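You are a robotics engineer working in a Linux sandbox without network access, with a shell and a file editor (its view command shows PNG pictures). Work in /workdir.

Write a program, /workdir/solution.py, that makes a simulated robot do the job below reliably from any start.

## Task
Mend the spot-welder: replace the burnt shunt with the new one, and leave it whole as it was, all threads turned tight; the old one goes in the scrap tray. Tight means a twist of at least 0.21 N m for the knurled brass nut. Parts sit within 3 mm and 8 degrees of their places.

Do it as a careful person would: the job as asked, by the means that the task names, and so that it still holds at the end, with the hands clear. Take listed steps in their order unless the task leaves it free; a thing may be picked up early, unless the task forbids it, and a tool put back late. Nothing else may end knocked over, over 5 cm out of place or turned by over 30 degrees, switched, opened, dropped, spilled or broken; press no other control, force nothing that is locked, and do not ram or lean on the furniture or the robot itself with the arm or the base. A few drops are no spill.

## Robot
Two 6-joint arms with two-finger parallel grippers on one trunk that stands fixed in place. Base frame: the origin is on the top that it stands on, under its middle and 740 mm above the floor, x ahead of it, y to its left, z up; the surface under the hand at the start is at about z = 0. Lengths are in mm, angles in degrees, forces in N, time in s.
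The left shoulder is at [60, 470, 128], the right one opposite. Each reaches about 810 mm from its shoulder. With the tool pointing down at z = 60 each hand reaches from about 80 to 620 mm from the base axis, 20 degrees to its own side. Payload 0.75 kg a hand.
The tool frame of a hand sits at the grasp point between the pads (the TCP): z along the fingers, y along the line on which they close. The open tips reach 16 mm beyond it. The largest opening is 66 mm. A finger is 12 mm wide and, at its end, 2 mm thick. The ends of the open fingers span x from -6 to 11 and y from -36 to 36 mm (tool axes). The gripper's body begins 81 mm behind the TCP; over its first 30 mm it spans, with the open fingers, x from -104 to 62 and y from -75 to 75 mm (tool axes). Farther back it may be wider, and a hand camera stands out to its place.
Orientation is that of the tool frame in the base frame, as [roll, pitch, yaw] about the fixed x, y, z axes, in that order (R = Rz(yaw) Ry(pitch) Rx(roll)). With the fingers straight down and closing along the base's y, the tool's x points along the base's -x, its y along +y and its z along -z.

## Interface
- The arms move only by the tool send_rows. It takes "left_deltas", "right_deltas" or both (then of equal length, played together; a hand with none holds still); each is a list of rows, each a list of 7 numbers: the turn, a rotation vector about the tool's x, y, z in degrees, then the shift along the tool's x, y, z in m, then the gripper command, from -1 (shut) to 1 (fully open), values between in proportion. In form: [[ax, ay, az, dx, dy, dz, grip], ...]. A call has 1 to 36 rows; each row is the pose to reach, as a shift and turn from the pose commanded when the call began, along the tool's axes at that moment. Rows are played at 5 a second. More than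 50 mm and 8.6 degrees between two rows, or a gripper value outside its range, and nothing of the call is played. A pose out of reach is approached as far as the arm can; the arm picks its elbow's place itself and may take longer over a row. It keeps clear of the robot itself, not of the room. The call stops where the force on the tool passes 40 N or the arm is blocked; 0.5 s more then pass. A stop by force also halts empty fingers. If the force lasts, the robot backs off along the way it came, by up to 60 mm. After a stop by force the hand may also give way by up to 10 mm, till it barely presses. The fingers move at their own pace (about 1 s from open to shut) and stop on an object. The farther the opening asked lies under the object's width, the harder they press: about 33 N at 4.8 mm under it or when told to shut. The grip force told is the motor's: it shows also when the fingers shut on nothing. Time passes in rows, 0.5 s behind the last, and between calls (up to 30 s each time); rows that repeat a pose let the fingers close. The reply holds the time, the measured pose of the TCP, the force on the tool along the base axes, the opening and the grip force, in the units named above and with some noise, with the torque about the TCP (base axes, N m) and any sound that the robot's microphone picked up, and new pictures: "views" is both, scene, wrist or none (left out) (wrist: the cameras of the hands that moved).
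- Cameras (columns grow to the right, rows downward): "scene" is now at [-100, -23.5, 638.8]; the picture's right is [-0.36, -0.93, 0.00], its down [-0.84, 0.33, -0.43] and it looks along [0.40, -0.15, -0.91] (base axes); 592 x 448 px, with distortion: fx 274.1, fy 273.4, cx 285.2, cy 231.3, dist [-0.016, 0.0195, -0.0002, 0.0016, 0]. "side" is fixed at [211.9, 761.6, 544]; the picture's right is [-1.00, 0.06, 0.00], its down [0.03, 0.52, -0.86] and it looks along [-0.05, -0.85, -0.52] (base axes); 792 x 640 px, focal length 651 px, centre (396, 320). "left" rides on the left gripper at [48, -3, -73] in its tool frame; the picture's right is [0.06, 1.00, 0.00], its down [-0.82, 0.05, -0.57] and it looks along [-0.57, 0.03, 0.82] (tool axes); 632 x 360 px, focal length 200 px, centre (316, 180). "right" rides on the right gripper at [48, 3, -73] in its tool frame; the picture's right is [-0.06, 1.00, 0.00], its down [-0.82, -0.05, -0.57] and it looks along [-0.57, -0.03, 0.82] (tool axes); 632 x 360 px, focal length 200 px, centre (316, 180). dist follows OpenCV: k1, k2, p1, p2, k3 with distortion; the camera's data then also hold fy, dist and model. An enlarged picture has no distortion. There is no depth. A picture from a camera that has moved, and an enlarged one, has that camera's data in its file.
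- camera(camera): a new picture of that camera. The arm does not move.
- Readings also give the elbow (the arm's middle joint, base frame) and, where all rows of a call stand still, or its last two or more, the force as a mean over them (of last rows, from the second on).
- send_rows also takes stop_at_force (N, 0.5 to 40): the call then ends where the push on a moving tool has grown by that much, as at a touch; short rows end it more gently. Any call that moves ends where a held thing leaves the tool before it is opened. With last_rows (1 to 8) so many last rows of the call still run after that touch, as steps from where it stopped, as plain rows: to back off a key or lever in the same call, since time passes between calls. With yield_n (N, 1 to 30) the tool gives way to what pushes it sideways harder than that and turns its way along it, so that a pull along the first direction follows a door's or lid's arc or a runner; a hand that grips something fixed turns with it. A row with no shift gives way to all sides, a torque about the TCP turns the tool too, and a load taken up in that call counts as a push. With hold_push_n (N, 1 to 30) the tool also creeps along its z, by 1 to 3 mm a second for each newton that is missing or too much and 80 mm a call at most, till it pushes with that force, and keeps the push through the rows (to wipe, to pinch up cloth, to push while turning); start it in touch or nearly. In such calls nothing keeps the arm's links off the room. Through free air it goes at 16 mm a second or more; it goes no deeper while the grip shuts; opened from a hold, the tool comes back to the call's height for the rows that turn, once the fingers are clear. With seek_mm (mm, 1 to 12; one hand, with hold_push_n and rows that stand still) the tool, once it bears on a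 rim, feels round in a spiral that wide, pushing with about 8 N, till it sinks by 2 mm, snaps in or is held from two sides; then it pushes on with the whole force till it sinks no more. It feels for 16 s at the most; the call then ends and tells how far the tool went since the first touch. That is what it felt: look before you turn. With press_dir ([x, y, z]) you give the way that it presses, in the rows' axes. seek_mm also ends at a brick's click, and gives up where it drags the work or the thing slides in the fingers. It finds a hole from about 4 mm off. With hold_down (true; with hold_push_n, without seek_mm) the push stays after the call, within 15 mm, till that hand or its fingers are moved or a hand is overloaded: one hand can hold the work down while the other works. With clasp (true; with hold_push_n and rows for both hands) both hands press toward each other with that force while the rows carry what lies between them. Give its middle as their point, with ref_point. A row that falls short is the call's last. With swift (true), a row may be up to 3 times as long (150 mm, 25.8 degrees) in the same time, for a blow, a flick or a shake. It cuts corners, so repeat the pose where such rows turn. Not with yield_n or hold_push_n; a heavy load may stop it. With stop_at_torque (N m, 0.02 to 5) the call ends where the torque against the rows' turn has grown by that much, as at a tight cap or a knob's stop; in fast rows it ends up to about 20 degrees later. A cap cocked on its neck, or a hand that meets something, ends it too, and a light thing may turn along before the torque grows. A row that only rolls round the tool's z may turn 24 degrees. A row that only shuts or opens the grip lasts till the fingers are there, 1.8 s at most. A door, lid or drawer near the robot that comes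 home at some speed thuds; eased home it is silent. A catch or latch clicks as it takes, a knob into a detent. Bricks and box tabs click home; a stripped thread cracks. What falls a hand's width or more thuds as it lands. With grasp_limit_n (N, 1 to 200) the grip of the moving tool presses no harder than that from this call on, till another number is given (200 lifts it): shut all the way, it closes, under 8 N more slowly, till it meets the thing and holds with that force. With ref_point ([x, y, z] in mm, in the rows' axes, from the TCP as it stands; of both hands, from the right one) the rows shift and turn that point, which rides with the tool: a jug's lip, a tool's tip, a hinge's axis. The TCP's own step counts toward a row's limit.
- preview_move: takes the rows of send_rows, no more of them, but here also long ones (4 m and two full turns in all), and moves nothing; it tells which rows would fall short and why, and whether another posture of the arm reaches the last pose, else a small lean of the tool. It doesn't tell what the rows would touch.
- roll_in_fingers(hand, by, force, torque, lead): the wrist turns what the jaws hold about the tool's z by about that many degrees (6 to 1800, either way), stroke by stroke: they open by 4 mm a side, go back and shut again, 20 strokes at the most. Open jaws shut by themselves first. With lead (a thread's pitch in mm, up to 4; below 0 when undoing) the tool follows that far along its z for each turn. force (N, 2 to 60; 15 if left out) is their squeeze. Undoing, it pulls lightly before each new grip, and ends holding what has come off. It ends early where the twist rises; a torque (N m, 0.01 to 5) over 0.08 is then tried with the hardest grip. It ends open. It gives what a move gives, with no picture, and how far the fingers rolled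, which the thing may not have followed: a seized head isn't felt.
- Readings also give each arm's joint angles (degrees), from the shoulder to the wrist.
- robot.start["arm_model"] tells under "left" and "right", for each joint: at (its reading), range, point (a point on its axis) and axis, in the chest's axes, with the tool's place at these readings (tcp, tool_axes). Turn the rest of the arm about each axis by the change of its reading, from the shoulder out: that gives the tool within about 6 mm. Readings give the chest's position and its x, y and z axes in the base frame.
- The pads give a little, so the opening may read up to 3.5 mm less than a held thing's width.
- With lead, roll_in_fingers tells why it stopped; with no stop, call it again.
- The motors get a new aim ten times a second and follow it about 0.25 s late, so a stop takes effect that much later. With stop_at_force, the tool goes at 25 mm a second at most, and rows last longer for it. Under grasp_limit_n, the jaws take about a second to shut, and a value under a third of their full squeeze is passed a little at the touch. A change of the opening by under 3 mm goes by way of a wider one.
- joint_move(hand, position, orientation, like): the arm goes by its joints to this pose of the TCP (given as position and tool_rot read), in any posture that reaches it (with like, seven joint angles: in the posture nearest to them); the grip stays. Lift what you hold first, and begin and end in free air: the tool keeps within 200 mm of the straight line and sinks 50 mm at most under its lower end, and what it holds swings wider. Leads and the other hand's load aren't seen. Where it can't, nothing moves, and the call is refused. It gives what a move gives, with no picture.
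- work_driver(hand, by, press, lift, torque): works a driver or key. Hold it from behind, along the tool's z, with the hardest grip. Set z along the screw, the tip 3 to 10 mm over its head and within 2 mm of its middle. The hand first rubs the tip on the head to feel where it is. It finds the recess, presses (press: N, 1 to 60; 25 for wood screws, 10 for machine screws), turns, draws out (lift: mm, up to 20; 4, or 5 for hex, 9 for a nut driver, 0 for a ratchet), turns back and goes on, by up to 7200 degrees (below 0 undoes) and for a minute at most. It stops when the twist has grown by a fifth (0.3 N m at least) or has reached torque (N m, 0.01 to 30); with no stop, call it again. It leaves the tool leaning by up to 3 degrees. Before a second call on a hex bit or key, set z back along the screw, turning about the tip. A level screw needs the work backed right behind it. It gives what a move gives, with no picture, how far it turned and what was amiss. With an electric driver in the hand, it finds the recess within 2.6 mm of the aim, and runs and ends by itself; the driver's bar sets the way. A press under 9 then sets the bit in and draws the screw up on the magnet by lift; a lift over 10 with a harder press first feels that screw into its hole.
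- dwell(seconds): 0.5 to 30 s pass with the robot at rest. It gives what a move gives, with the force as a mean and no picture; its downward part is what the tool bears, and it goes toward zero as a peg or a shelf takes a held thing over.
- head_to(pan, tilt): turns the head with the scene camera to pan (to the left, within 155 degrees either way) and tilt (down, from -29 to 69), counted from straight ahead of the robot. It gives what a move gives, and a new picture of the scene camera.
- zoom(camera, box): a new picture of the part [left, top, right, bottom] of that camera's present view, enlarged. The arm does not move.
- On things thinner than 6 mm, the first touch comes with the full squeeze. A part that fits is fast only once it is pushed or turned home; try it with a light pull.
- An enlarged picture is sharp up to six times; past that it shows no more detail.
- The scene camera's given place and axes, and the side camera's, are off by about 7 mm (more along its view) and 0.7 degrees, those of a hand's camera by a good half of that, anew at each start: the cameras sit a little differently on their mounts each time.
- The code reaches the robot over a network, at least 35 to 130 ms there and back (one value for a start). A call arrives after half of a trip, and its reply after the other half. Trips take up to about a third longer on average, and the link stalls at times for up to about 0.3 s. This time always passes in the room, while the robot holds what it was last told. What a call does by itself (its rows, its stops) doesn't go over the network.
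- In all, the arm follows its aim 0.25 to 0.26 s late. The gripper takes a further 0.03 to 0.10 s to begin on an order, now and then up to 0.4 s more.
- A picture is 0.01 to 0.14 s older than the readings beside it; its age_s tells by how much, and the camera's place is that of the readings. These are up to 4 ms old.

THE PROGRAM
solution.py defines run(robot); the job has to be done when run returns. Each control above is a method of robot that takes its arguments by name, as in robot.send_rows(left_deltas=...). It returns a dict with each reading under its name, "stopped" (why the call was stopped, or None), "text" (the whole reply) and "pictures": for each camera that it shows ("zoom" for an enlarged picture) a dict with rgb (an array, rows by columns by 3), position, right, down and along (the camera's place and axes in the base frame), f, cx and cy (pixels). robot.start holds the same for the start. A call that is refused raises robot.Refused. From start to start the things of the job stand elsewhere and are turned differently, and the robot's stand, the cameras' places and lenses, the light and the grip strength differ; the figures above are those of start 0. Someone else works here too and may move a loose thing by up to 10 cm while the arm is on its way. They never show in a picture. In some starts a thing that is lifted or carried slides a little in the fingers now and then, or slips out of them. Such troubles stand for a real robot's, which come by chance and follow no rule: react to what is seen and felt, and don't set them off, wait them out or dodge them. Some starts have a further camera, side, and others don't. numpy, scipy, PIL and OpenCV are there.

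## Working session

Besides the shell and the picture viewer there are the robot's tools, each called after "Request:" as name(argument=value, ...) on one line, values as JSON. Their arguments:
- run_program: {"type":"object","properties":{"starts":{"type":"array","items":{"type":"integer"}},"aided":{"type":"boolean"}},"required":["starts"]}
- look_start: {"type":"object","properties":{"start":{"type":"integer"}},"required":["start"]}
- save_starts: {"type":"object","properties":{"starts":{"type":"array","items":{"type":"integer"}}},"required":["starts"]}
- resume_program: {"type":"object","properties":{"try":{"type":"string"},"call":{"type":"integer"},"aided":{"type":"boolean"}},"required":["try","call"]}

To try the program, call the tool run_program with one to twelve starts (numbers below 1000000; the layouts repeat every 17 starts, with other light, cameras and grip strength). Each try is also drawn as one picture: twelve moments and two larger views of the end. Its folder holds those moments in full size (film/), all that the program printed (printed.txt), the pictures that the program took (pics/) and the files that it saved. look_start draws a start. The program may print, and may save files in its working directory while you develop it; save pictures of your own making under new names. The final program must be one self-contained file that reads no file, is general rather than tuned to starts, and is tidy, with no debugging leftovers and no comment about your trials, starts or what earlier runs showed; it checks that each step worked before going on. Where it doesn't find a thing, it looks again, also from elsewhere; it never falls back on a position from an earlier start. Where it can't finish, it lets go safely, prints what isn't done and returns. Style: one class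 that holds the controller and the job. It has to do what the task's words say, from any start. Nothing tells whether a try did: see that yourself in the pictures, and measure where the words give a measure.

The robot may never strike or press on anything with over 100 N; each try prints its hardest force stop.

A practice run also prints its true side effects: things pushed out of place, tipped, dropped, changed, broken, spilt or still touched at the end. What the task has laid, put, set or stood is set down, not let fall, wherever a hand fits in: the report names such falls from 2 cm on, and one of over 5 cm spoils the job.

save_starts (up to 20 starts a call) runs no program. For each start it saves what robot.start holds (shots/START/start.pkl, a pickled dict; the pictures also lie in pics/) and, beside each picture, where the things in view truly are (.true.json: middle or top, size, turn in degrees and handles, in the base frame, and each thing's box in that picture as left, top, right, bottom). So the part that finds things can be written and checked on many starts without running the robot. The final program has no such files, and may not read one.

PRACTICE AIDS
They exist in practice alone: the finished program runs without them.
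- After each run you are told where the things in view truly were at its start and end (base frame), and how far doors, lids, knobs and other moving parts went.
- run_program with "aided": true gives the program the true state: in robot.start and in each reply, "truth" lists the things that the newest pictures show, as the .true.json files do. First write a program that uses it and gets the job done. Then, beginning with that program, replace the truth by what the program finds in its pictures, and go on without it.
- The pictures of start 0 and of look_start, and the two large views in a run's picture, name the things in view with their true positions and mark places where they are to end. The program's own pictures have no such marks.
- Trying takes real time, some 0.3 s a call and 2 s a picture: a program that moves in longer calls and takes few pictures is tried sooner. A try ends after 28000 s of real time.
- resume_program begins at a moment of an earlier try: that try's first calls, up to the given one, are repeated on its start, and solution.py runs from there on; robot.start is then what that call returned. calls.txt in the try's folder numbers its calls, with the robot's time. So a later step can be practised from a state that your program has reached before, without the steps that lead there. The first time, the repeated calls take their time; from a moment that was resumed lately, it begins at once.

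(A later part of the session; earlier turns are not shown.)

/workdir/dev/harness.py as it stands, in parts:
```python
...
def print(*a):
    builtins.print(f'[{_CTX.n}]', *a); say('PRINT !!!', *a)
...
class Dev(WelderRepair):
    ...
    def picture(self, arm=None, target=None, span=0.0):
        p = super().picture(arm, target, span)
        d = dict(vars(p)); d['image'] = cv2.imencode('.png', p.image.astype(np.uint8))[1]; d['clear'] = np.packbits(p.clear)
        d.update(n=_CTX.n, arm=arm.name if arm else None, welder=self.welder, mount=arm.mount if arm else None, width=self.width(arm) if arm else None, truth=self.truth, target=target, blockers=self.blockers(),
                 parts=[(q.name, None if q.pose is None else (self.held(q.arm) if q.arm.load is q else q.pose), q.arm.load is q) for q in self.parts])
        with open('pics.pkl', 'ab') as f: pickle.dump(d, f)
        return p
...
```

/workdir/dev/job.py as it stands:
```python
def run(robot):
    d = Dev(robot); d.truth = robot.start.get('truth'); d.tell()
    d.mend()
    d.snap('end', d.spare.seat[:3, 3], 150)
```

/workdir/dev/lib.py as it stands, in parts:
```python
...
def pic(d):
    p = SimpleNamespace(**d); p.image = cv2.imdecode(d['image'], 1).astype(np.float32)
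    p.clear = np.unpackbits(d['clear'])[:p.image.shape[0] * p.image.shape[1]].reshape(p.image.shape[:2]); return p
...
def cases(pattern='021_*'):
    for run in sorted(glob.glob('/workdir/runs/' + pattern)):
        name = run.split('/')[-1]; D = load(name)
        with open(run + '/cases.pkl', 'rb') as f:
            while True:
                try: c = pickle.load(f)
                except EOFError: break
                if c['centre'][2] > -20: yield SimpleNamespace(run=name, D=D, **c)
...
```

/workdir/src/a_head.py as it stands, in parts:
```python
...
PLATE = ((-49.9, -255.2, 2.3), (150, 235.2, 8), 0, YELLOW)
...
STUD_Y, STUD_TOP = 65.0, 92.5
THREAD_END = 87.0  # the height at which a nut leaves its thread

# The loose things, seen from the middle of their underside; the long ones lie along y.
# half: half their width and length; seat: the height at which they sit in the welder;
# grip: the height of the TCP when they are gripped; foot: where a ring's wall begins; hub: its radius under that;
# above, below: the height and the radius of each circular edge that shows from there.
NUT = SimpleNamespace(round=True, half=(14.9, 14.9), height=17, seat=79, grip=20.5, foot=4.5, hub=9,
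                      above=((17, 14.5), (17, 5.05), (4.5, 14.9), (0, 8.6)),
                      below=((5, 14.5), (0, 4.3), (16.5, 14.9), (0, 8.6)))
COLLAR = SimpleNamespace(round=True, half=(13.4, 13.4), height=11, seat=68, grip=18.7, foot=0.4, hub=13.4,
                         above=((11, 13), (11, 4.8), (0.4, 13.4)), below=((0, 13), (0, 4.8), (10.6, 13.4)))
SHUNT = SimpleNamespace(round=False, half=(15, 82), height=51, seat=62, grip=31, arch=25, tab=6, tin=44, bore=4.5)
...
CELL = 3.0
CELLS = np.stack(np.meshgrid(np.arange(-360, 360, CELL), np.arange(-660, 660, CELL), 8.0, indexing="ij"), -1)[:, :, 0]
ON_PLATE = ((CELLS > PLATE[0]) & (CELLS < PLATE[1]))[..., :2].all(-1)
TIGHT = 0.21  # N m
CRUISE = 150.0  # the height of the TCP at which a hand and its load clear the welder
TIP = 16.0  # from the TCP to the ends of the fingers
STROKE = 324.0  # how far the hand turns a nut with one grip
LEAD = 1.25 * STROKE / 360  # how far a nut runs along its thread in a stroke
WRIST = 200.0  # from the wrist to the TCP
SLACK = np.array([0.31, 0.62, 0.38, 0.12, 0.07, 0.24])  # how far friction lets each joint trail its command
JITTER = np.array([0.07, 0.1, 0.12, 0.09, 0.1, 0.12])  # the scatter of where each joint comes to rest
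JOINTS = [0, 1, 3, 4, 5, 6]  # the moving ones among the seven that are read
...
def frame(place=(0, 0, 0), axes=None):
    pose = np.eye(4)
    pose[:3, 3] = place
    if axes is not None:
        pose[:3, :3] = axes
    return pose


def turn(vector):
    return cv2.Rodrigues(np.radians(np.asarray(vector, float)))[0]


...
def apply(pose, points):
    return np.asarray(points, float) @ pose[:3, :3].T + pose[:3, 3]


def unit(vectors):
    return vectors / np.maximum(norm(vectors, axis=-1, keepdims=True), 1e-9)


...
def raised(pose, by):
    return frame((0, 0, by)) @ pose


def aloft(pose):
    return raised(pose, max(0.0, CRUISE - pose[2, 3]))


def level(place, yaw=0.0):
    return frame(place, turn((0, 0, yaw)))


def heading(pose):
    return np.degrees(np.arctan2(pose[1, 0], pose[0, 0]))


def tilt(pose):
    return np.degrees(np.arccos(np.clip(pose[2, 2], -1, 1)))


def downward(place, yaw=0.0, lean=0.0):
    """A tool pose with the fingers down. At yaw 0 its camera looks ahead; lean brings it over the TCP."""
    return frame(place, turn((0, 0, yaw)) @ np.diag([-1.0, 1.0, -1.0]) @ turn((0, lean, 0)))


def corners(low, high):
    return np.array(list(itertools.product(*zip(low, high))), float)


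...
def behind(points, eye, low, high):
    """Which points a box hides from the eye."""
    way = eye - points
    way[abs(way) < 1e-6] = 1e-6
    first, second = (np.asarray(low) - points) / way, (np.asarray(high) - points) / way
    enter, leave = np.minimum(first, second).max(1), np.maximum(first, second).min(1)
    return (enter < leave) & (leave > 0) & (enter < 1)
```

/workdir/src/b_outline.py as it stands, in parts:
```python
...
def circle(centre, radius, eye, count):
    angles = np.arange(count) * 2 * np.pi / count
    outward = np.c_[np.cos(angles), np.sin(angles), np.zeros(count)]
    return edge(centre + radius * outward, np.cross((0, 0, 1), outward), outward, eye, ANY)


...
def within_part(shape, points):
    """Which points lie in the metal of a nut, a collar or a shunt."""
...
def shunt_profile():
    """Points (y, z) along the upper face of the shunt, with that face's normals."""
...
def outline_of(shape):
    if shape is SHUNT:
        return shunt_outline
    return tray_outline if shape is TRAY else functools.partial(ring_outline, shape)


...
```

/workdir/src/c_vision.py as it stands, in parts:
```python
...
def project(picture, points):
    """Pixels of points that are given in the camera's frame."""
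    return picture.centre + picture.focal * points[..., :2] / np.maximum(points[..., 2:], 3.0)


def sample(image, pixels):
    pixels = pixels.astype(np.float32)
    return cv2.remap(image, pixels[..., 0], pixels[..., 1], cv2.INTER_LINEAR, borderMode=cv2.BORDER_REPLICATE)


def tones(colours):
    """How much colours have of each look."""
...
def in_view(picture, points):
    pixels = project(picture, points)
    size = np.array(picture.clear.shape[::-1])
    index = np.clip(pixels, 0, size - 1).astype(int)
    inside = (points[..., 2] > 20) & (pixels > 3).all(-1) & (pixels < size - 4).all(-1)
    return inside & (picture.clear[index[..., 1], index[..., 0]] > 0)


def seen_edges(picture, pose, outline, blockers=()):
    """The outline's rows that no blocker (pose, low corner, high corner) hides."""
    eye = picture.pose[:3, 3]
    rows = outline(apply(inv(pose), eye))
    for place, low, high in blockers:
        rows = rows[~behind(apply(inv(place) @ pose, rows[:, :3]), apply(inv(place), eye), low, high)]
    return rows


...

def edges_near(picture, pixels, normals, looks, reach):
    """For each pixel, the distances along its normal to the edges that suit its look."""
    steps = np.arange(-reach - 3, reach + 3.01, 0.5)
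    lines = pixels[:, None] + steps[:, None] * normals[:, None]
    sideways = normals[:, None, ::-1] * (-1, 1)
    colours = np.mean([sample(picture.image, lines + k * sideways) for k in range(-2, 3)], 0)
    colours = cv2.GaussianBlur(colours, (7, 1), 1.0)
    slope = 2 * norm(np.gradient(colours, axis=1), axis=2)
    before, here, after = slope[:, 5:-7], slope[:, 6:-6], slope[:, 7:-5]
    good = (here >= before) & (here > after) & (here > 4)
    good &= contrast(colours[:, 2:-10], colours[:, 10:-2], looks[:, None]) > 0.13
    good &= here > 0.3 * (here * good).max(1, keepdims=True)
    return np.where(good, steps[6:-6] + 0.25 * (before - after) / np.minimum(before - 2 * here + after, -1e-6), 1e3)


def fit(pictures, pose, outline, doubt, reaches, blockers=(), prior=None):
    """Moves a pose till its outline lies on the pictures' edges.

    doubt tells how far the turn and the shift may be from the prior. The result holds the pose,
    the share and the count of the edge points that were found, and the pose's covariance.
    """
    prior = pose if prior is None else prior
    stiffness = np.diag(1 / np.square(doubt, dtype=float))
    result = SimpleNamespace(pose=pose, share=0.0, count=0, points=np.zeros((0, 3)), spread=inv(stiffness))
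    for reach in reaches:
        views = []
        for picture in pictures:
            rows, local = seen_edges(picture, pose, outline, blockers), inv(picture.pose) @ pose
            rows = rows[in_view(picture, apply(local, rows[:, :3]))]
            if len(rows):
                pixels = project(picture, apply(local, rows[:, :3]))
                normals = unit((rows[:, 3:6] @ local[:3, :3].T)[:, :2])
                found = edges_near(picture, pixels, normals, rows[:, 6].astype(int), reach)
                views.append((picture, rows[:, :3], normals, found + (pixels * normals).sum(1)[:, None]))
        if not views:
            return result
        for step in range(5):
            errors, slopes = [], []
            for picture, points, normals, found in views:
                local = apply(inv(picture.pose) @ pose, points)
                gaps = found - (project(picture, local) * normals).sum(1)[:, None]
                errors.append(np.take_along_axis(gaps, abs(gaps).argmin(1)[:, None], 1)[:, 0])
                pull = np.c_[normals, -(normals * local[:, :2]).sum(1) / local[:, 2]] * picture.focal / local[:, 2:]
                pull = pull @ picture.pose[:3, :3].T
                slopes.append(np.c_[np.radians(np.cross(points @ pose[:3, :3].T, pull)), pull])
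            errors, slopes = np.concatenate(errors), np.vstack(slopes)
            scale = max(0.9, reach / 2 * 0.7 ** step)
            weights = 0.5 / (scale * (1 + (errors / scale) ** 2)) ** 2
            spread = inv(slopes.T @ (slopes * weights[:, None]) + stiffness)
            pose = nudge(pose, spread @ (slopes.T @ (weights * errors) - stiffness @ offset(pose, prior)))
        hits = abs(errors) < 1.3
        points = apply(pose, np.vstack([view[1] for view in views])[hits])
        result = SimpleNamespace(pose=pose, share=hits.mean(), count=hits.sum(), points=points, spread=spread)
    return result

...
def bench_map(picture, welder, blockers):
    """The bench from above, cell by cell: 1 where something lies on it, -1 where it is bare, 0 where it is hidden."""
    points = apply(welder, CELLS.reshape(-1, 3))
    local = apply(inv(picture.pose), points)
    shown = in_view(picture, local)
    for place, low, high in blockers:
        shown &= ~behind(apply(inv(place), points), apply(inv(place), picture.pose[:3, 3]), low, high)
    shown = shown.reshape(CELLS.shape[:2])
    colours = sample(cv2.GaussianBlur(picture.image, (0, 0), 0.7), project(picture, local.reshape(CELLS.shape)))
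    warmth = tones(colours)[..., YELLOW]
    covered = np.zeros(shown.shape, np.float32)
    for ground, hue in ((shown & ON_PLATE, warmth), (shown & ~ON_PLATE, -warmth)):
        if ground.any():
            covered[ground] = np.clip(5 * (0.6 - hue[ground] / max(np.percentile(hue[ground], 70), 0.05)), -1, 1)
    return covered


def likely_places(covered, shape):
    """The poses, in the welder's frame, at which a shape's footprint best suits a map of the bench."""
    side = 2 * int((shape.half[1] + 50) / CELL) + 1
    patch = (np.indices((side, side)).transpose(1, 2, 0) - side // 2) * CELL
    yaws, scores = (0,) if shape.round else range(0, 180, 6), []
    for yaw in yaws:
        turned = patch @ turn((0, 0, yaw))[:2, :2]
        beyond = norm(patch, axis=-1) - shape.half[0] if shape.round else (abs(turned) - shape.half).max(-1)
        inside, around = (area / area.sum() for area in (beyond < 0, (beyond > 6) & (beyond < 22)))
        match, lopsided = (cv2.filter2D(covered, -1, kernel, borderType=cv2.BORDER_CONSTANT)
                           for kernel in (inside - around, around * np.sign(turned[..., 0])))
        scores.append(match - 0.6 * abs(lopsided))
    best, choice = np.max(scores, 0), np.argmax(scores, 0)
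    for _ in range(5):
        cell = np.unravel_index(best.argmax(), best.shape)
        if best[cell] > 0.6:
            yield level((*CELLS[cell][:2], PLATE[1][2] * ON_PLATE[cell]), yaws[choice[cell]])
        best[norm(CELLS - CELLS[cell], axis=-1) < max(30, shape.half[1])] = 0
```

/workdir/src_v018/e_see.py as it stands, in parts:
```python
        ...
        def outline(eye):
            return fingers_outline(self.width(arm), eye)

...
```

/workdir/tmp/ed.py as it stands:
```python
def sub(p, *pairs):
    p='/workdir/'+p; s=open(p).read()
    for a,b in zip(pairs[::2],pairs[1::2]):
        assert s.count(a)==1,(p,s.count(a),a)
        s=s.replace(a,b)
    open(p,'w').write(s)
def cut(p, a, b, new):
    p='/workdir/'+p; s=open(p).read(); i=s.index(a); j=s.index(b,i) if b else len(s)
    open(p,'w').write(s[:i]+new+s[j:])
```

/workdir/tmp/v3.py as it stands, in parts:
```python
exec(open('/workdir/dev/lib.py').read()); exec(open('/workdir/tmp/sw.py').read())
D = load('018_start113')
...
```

View /workdir/tmp/m.jpg

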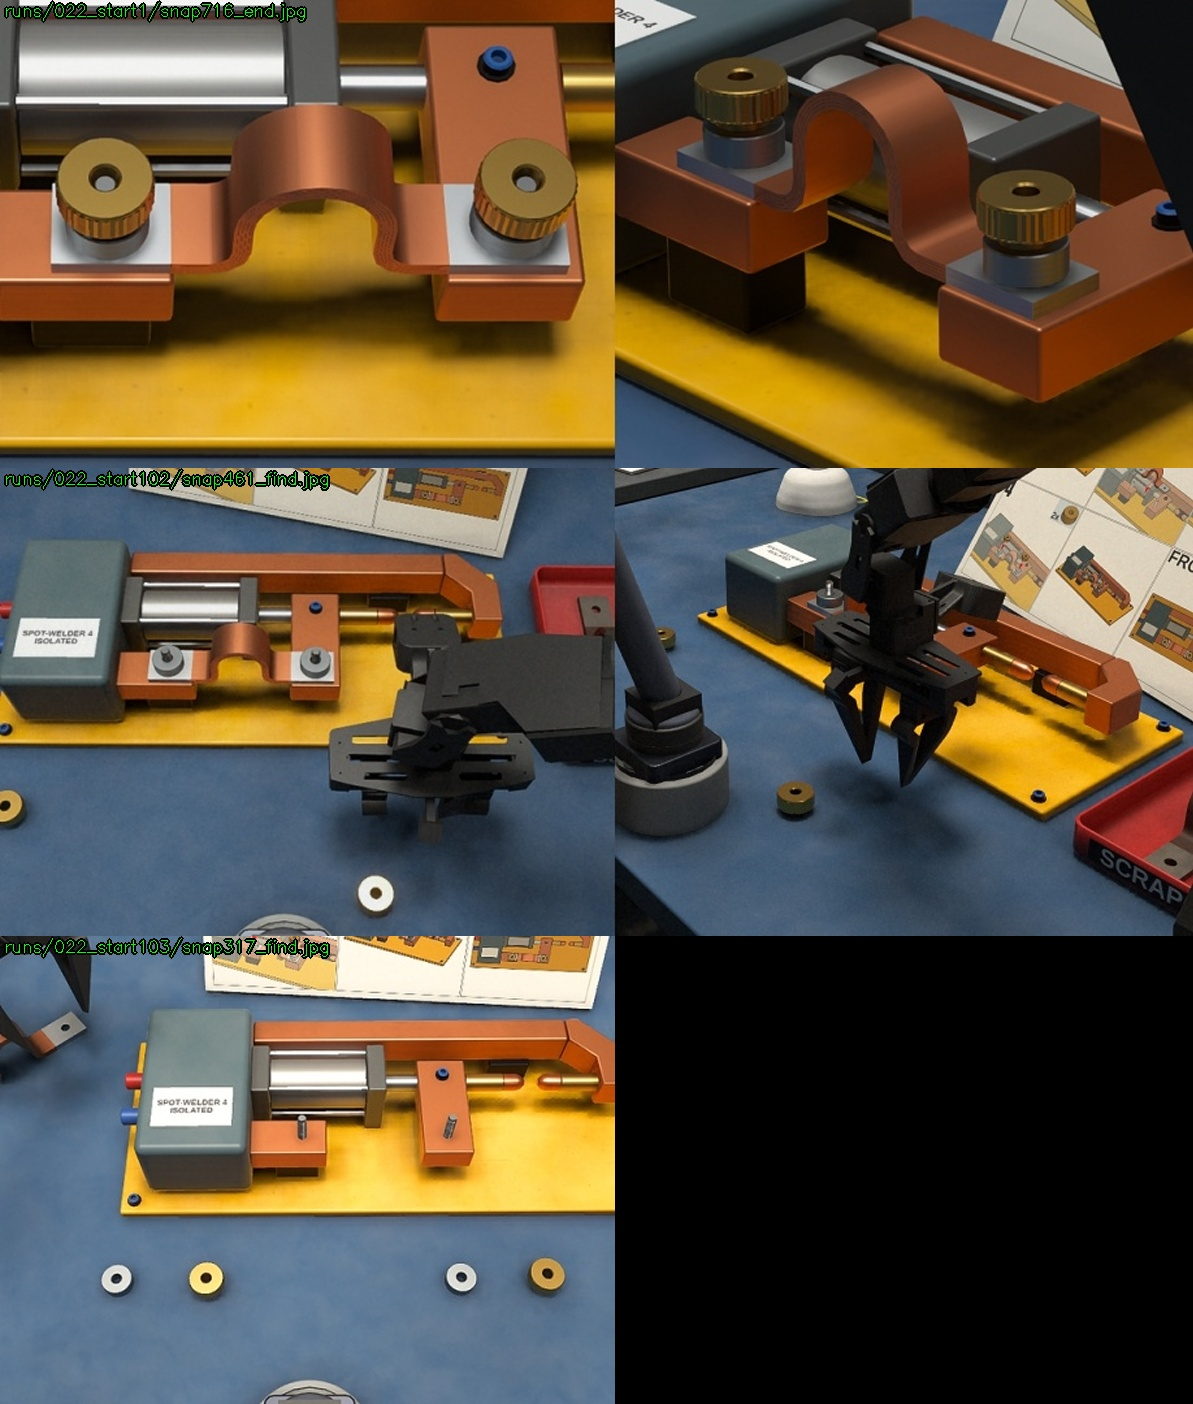

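```bash
cd /workdir && rm -rf src_v022 && cp -r src src_v022 && cat > tmp/a.py <<'E'
exec(open('/workdir/tmp/ed.py').read())
# ---------------- constants, geometry
sub('src/a_head.py',
'''THREAD_END = 87.0  # the height at which a nut leaves its thread
''', '''THREAD_END = 87.0  # the height at which a nut leaves its thread

# What else a hand keeps clear of. In the welder's frame: its plate, post, studs, hose stubs and all behind it.
# In the robot's frame: the bench, the trunk and the arms' feet.
BULK = (((-50, -255, 0), (150, 235, 10)), ((-15, 50, 0), (15, 82, 36)), ((-4, 61, 60), (4, 69, STUD_TOP)),
        ((-4, -69, 60), (4, -61, STUD_TOP)), ((58, -71, 60), (70, -59, 72)), ((15, 210, 40), (90, 232, 75)),
        ((250, -260, 0), (400, 160, 280)))
STAND = (((-900, -900, -90), (900, 900, 0)), ((-50, -50, 0), (50, 50, 110)), ((-150, -30, 0), (30, 30, 700)),
         ((-20, 390, 0), (140, 550, 130)), ((-20, -550, 0), (140, -390, 130)))
''',
'''CRUISE = 150.0  # the height of the TCP at which a hand and its load clear the welder
''', '''CRUISE = 150.0  # the height of the TCP at which a hand clears the welder
LEANS = (-46.0, 37.0)  # how far a hand can lean with its fingers on the bench
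''',
'''WRIST = 200.0  # from the wrist to the TCP
''', '''WRIST = 200.0  # from the wrist to the TCP
STRETCH = 598.0  # from the shoulder to the wrist at the most
''',
'''def aloft(pose):
    return raised(pose, max(0.0, CRUISE - pose[2, 3]))
''', '''def backed(pose, by):
    return pose @ frame((0, 0, -by))
''',
'''def downward(''', '''def levelled(pose, within):
    """The pose without its tilt, if that is a slight one."""
    return level(pose[:3, 3], heading(pose)) if tilt(pose) < within else pose


def middle_of(shape, pose):
    return apply(pose, (0, 0, shape.height / 2))


def downward(''',
'''    return (enter < leave) & (leave > 0) & (enter < 1)
''', '''    return (enter < leave) & (leave > 0) & (enter < 1)


def hidden(points, eye, boxes):
    """Which points any of the boxes (pose, low corner, high corner) hides from the eye."""
    covered = np.zeros(len(points), bool)
    for place, low, high in boxes:
        covered |= behind(apply(inv(place), points), apply(inv(place), eye), low, high)
    return covered


def gap(points, boxes):
    """How near points come to any of the boxes; below 0 if one lies inside."""
    least = np.inf
    for place, low, high in boxes:
        local = apply(inv(place), points)
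        least = min(least, np.maximum(low - local, local - high).max(1).min())
    return least
''')
sub('src/c_vision.py',
'''    """The outline's rows that no blocker (pose, low corner, high corner) hides."""
    eye = picture.pose[:3, 3]
    rows = outline(apply(inv(pose), eye))
    for place, low, high in blockers:
        rows = rows[~behind(apply(inv(place) @ pose, rows[:, :3]), apply(inv(place), eye), low, high)]
    return rows
''', '''    """The outline's rows that no blocker hides."""
    eye = picture.pose[:3, 3]
    rows = outline(apply(inv(pose), eye))
    return rows[~hidden(apply(pose, rows[:, :3]), eye, blockers)]
''',
'''    shown = in_view(picture, local)
    for place, low, high in blockers:
        shown &= ~behind(apply(inv(place), points), apply(inv(place), picture.pose[:3, 3]), low, high)
    shown = shown.reshape(CELLS.shape[:2])
''', '''    shown = (in_view(picture, local) & ~hidden(points, picture.pose[:3, 3], blockers)).reshape(CELLS.shape[:2])
''',
'''def edges_near(''', '''def edge_maps(picture, scale):
    """How plainly a shrunk picture shows an edge at each pixel, for each of eight directions."""
    image = cv2.resize(picture.image, None, fx=scale, fy=scale, interpolation=cv2.INTER_AREA)
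    down, across = np.gradient(tones(cv2.GaussianBlur(image, (0, 0), 0.6))[..., :3], axis=(0, 1))
    edges = np.array([norm(np.cos(a) * across + np.sin(a) * down, axis=-1) for a in np.arange(8) * np.pi / 8])
    return ((edges / edges.max(0).clip(1e-6)) ** 4 * np.tanh(edges / 0.06)).astype(np.float32)


def attitudes(shape, middle):
    """A part's poses in every attitude about a point in the camera's frame, each with its outline."""
    for polar in range(4, 180, 8):
        for azimuth in np.arange(0, 180, 180 if shape.round else 9 / np.sin(np.radians(polar))):
            side = turn((0, 0, azimuth)) @ turn((0, polar, 0))[:, 2]
            facing = frame(axes=Rotation.align_vectors(-middle, side)[0].as_matrix()) @ frame((0, 0, -shape.height / 2))
            rows = outline_of(shape)(side * norm(middle) + (0, 0, shape.height / 2))[::1 if shape.round else 2]
            for spin in range(0, 360, 12 if shape.round else 4):
                yield frame(middle, turn(unit(middle) * spin)) @ facing, rows


def sweep(picture, shape, middle, within):
    """Tries a part in every attitude within so many mm of a point. Gives the best few poses that differ."""
    middle, grain = apply(inv(picture.pose), middle), 0.8 if shape.round else 1.6
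    scale = abs(middle[2]) / picture.focal / grain
    reach, rim = int(within / grain), int((within + 2 * shape.half[1]) / grain)
    edges = np.pad(edge_maps(picture, scale), ((0, 0), (rim, rim), (rim, rim))) - 0.25
    windows = np.lib.stride_tricks.sliding_window_view(edges, (2 * reach + 1,) * 2, (1, 2))
    found, best, marks = [], [], ((0, 0, 0), (0, 0, shape.height))
    for pose, rows in attitudes(shape, middle):
        normals = rows[:, 3:6] @ pose[:3, :3].T
        kinds = np.round(np.arctan2(normals[:, 1], normals[:, 0]) * 8 / np.pi).astype(int) % 8
        pixels = (project(picture, apply(pose, rows[:, :3])) + 0.5) * scale + rim - reach
        x, y = np.clip(pixels, 0, np.array(windows.shape[2:0:-1]) - 1).astype(int).T
        _, apart = np.unique(x // 2 * 1000 + y // 2, return_index=True)
        scores = windows[kinds[apart], y[apart], x[apart]].sum(0) / np.sqrt(len(apart))
        shift = np.subtract(np.unravel_index(scores.argmax(), scores.shape)[::-1], reach) * grain
        found.append((scores.max(), picture.pose @ frame((*shift, 0)) @ pose))
    for _, pose in sorted(found, key=lambda each: -each[0]):
        if all(norm(apply(pose, marks) - apply(other, marks), axis=1).sum() > shape.height / 4 for other in best):
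            best.append(pose)
        if len(best) == 12:
            break
    return best


def edges_near(''',
'''    doubt tells how far the turn and the shift may be from the prior. The result holds the pose,
    the share and the count of the edge points that were found, and the pose's covariance.
''', '''    doubt tells how far the turn and the shift may be from the prior. The result holds the pose,
    its covariance, and the edge points that were found with their share and their count.
''',
'''    return result



''', '''    return result


def merit(picture, found):
    """How many mm of outline bear a fit out, as the camera sees them; less for what is missing."""
    eye = picture.pose[:3, 3]
    seen = unit(found.points - eye) * norm(found.pose[:3, 3] - eye)
    crowding = np.exp(-(norm(seen - seen[:, None], axis=-1) / 1.5) ** 2).sum(1)
    return np.sqrt(found.share) * (2.66 / crowding).sum()


''',
'''def likely_places(''', '''def peaks(scores, least, shape):
    """The best few cells of a map that lie a thing's length apart."""
    for _ in range(5):
        cell = np.unravel_index(scores.argmax(), scores.shape)
        if scores[cell] > least:
            yield cell
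        scores[norm(CELLS - CELLS[cell], axis=-1) < max(30, shape.half[1])] = 0


def changed_places(before, after, welder, shape):
    """The points on the bench toward which two pictures of the same view differ most."""
    points = apply(welder, CELLS)
    local = apply(inv(after.pose), points)
    change = cv2.GaussianBlur((tones(after.image) - tones(before.image))[..., :3], (0, 0), 1)
    change = norm(sample(change - np.median(change, (0, 1)), project(after, local)), axis=-1)
    change = np.tanh(change / 0.25) ** 2 * (in_view(after, local) & (norm(points - (450, 0, 0), axis=-1) < 500))
    change = cv2.GaussianBlur(change, (0, 0), 0.45 * shape.half[1] / CELL)
    return [points[cell] for cell in peaks(change, 0.08, shape)]


def likely_places(''',
'''    best, choice = np.max(scores, 0), np.argmax(scores, 0)
    for _ in range(5):
        cell = np.unravel_index(best.argmax(), best.shape)
        if best[cell] > 0.6:
            yield level((*CELLS[cell][:2], PLATE[1][2] * ON_PLATE[cell]), yaws[choice[cell]])
        best[norm(CELLS - CELLS[cell], axis=-1) < max(30, shape.half[1])] = 0
''', '''    choice = np.argmax(scores, 0)
    return [level((*CELLS[cell][:2], PLATE[1][2] * ON_PLATE[cell]), yaws[choice[cell]])
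            for cell in peaks(np.max(scores, 0), 0.6, shape)]


# ---------------------------------------------------------------- grips

@functools.lru_cache
def hand_hull(opening):
    """Points on the fingers and round the gripper's body and camera, in the tool's frame."""
    points = [(x, y, -76) for x in range(-108, 69, 22) for y in range(0, 81, 20)] + [(67, 0, -58), (67, 20, -58)]
    for back, share in itertools.product(np.r_[0:40:4, 40:82:8], np.linspace(-1, 1, 5)):
        wide, thick = share * min(4.5 + 0.4 * back, 31), min(2 + 0.48 * back, 30)
        points += [(3 + wide, opening / 2 + 0.05 * back, TIP - back), (3 + 0.7 * wide, opening / 2 + thick, TIP - back)]
    return np.vstack([points, np.multiply(points, (1, -1, 1))])


def part_hull(shape):
    """The outermost points of a part."""
    if shape.round:
        return np.vstack([circle((0, 0, z), radius, np.zeros(3), 16)[:, :3] for z, radius in shape.above])
    crown = [(side * shape.half[0], y, z) for side in (-1, 1) for y, z, _, _ in shunt_profile()[::3]]
    return np.vstack([crown, corners((*np.negative(shape.half), 0), (*shape.half, shape.tab))])


def makeshift_holds(shape):
    """Grips from all sides: the tool's pose in a part's frame, the width between the pads, and how deep they reach."""
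    if shape.round:
        pinches = [(frame((0, 0, (shape.foot + shape.height) / 2)), 2 * shape.half[0]),
                   (frame((0, 0, shape.height / 2), turn((90, 0, 0))), shape.height)]
    else:
        pinches = [(frame((0, 0, 24)), 2 * shape.arch), (level((0, 0, shape.height - 4), 90), 2 * shape.half[0])]
    for (pinch, width), lean, depth in itertools.product(pinches, np.arange(-180, 180, 7.5), (9, 5, 1.5)):
        pose = pinch @ downward((0, 0, 0), 0, lean) @ frame((-3, 0, depth - TIP))
        if not within_part(shape, apply(pose, hand_hull(width + 2))).any():
            yield pose, width, depth


def righted(in_hand):
    """The pose of a load when the hand leans so that it is as nearly upright as the bench allows."""
    x, _, z = in_hand[:3, 2]
    return downward((0, 0, 0), 0, np.hypot(x, z) * np.clip(np.degrees(np.arctan2(x, -z)), *LEANS)) @ in_hand
''')
E
python3 tmp/a.py && cat > tmp/t4.py <<'E'
exec(open('/workdir/dev/lib.py').read())
R = []
for c in cases():
    a, b = pic(c.D[c.n[0]]), pic(c.D[c.n[1]])
    shape = SHUNT if 'shunt' in c.part else NUT if 'nut' in c.part else COLLAR
    P = changed_places(a, b, b.welder, shape)
    eye = b.pose[:3, 3]
    d = [norm(np.cross(unit(p - eye), c.centre - eye)) for p in P]
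    k = int(np.argmin(d)) if d else -1
    if k > 1 or k < 0 or d[k] > (8 if shape.round else 25) or len(P) > 3: print(c.run[-3:], '%-13s' % c.part, 'rank', k, np.array(d).round(), c.centre.round(), np.array(P)[:, :2].round().tolist())
E
python3 tmp/t4.py
```

```text
120 left nut      rank 0 [  2. 145. 166.  28. 161.] [140.  33.   9.] [[142.0, 33.0], [310.0, 7.0], [340.0, 7.0], [118.0, 15.0], [325.0, -20.0]]
120 right nut     rank 1 [63.  6. 86. 20. 30.] [ 228. -145.   19.] [[309.0, -140.0], [227.0, -148.0], [338.0, -143.0], [257.0, -148.0], [227.0, -178.0]]
120 left collar   rank 0 [ 4. 53. 75. 29. 31.] [238.  21.  16.] [[247.0, 23.0], [304.0, 7.0], [334.0, 13.0], [271.0, 5.0], [272.0, 41.0]]
120 burnt shunt   rank 0 [20. 66. 76. 78. 47.] [283. -81.  88.] [[315.0, -104.0], [301.0, -23.0], [341.0, -182.0], [237.0, -76.0], [379.0, -51.0]]
120 new shunt     rank 1 [162.   7. 227.  90. 152.] [403.  66.  81.] [[391.0, 240.0], [458.0, 71.0], [322.0, 286.0], [435.0, 171.0], [472.0, 254.0]]
121 left nut      rank 0 [  1. 208. 228. 222.  29.] [57. 24.  9.] [[58.0, 23.0], [301.0, -3.0], [331.0, -3.0], [316.0, -30.0], [40.0, 47.0]]
121 burnt shunt   rank 0 [ 12. 112. 184.  71.  64.] [ 317. -189.   90.] [[363.0, -219.0], [298.0, -102.0], [283.0, -20.0], [285.0, -185.0], [390.0, -297.0]]
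121 new shunt     rank 0 [ 8. 66. 64. 73. 73.] [283. 274.  15.] [[287.0, 286.0], [218.0, 241.0], [356.0, 330.0], [293.0, 202.0], [362.0, 246.0]]
122 left collar   rank 0 [ 2. 76. 27. 53. 37.] [240.  28.  16.] [[246.0, 28.0], [333.0, 9.0], [276.0, 31.0], [303.0, 9.0], [273.0, 1.0]]
122 burnt shunt   rank 0 [ 17. 118.  73. 191.  65.] [ 313. -168.   87.] [[349.0, -198.0], [305.0, -66.0], [283.0, -146.0], [306.0, 18.0], [371.0, -118.0]]
123 left nut      rank 0 [  3.  89. 106.  25. 117.] [101. 132.  13.] [[100.0, 131.0], [196.0, 108.0], [220.0, 126.0], [119.0, 154.0], [226.0, 96.0]]
123 right nut     rank 0 [  2. 203. 202.  32.  25.] [ 218. -238.    9.] [[217.0, -240.0], [191.0, -36.0], [221.0, -36.0], [193.0, -258.0], [241.0, -259.0]]
123 left collar   rank 2 [ 27.  55.   3. 116. 141.] [67. 97.  6.] [[88.0, 116.0], [106.0, 139.0], [64.0, 98.0], [193.0, 108.0], [223.0, 111.0]]
123 burnt shunt   rank 1 [149.  12.  77.  58. 210.] [ 227. -103.   90.] [[189.0, 33.0], [258.0, -115.0], [214.0, -45.0], [302.0, -185.0], [205.0, 114.0]]
123 new shunt     rank 0 [30. 61. 84. 95. 46.] [357. 371.  26.] [[345.0, 400.0], [316.0, 322.0], [361.0, 480.0], [263.0, 386.0], [423.0, 425.0]]
124 left nut      rank 0 [  1. 159. 182. 177.  28.] [ 67. 119.   9.] [[68.0, 120.0], [248.0, 120.0], [278.0, 122.0], [266.0, 93.0], [50.0, 96.0]]
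124 right nut     rank 0 [  2. 131. 153.  26.  30.] [107. -70.   9.] [[109.0, -72.0], [247.0, -27.0], [277.0, -28.0], [85.0, -54.0], [85.0, -90.0]]
124 burnt shunt   rank 1 [106.  17. 168.  84.  73.] [294. -46.  81.] [[245.0, 27.0], [322.0, -55.0], [245.0, 111.0], [238.0, -57.0], [337.0, -136.0]]
124 new shunt     rank 0 [  5. 182.  66.  67. 203.] [316. 186. 114.] [[392.0, 221.0], [288.0, 416.0], [365.0, 143.0], [378.0, 302.0], [213.0, 381.0]]
125 left nut      rank 0 [15. 20. 38. 40.] [237. 123.  25.] [[246.0, 111.0], [270.0, 129.0], [276.0, 99.0], [228.0, 87.0]]
125 right nut     rank 0 [  4. 215. 139. 135.  32.] [ 186. -241.    9.] [[188.0, -245.0], [241.0, -33.0], [180.0, -401.0], [210.0, -402.0], [157.0, -257.0]]
125 burnt shunt   rank 3 [ 38.  84.  89.  26. 106.] [248.  38.  82.] [[245.0, 42.0], [246.0, 126.0], [229.0, -39.0], [326.0, 56.0], [167.0, 16.0]]
126 left nut      rank 0 [ 2. 34. 40. 46. 22.] [263.  90.  76.] [[303.0, 102.0], [321.0, 66.0], [255.0, 93.0], [351.0, 69.0], [333.0, 96.0]]
126 right nut     rank 1 [ 97.   8. 110.  18. 111.] [ 243. -152.   19.] [[318.0, -78.0], [240.0, -153.0], [348.0, -84.0], [270.0, -159.0], [390.0, -162.0]]
126 left collar   rank 0 [  1. 196. 209. 189. 192.] [81. 41.  6.] [[81.0, 42.0], [303.0, 105.0], [330.0, 63.0], [300.0, 75.0], [306.0, 45.0]]
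126 new shunt     rank 0 [26. 56.] [259. 347.  26.] [[247.0, 372.0], [292.0, 303.0]]
127 right nut     rank 3 [32. 45. 17. 14.] [291.  57.  19.] [[311.0, 28.0], [341.0, 31.0], [278.0, 58.0], [314.0, 58.0]]
127 left collar   rank 1 [318. 303.] [ 86. 397.  13.] [[324.0, 172.0], [294.0, 169.0]]
127 burnt shunt   rank 0 [13. 68. 79. 75. 49.] [276.  66.  88.] [[314.0, 67.0], [300.0, 148.0], [328.0, -14.0], [236.0, 95.0], [378.0, 120.0]]
127 new shunt     rank 0 [28.] [252. 365.  26.] [[233.0, 356.0]]
128 left nut      rank 1 [35.  3. 47. 37. 21.] [254.  93.  71.] [[309.0, 68.0], [288.0, 104.0], [339.0, 71.0], [246.0, 98.0], [318.0, 98.0]]
128 right nut     rank 0 [  1. 104. 126.  27.  27.] [188. -94.   9.] [[189.0, -95.0], [309.0, -79.0], [339.0, -82.0], [219.0, -94.0], [165.0, -77.0]]
128 right collar  rank 0 [  4.  23.  20. 277. 259.] [272. -50.  81.] [[324.0, -58.0], [300.0, -76.0], [297.0, -43.0], [364.0, -427.0], [412.0, -403.0]]
128 left collar   rank 0 [  2. 134.  96. 188. 156.] [173. 129.   6.] [[174.0, 130.0], [306.0, 65.0], [279.0, 113.0], [297.0, -28.0], [300.0, 20.0]]
128 burnt shunt   rank 3 [ 37.  90.  87.  25. 104.] [306.   1.  82.] [[309.0, -1.0], [294.0, -82.0], [294.0, 80.0], [390.0, 14.0], [231.0, -28.0]]
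128 new shunt     rank 0 [ 21. 285.  60.  83.  42.] [265.   2. 104.] [[309.0, -16.0], [105.0, 253.0], [294.0, 65.0], [324.0, -97.0], [372.0, 38.0]]
129 left nut      rank 1 [118.   3. 138. 138. 116.] [159.  36.  15.] [[300.0, 65.0], [159.0, 35.0], [324.0, 83.0], [330.0, 53.0], [300.0, 35.0]]
129 left collar   rank 0 [ 2. 29. 23. 25.] [256.  87.  71.] [[297.0, 98.0], [297.0, 65.0], [270.0, 83.0], [273.0, 116.0]]
129 burnt shunt   rank 1 [159.  20.  39.  89. 230.] [ 304. -162.   67.] [[285.0, -10.0], [321.0, -166.0], [390.0, -211.0], [279.0, -94.0], [300.0, 71.0]]
130 left nut      rank 0 [ 4. 30. 25. 18. 48.] [220. 133.  76.] [[252.0, 146.0], [253.0, 116.0], [280.0, 131.0], [276.0, 164.0], [280.0, 101.0]]
130 right nut     rank 1 [ 92.   6. 106.  27.  21.] [ 195. -110.   19.] [[250.0, -31.0], [194.0, -109.0], [280.0, -31.0], [194.0, -139.0], [221.0, -124.0]]
130 right collar  rank 0 [ 4. 56. 30. 31.] [233. -83.  23.] [[236.0, -85.0], [250.0, -28.0], [233.0, -115.0], [206.0, -88.0]]
130 new shunt     rank 1 [ 51.  13. 118.  88.  65.] [331. 431.  26.] [[314.0, 384.0], [359.0, 453.0], [269.0, 314.0], [395.0, 369.0], [275.0, 458.0]]
131 right nut     rank 0 [  3. 117. 137.  25.  94.] [ 188. -123.    9.] [[190.0, -126.0], [313.0, -78.0], [343.0, -81.0], [166.0, -108.0], [283.0, -81.0]]
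131 left collar   rank 0 [ 3. 42. 30. 22.] [262.  93.  68.] [[301.0, 105.0], [328.0, 63.0], [298.0, 69.0], [271.0, 102.0]]
131 burnt shunt   rank 0 [ 15.  76. 147.  60.  80.] [312. -82.  86.] [[349.0, -96.0], [307.0, -24.0], [292.0, 57.0], [394.0, -165.0], [265.0, -96.0]]Traceback (most recent call last):
  File "/workdir/tmp/t4.py", line 10, in <module>
    if k > 1 or k < 0 or d[k] > (8 if shape.round else 25) or len(P) > 3: print(c.run[-3:], '%-13s' % c.part, 'rank', k, np.array(d).round(), c.centre.round(), np.array(P)[:, :2].round().tolist())
                                                                                                                                                                ~~~~~~~~~~~^^^^^^^
IndexError: too many indices for array: array is 1-dimensional, but 2 were indexed
```

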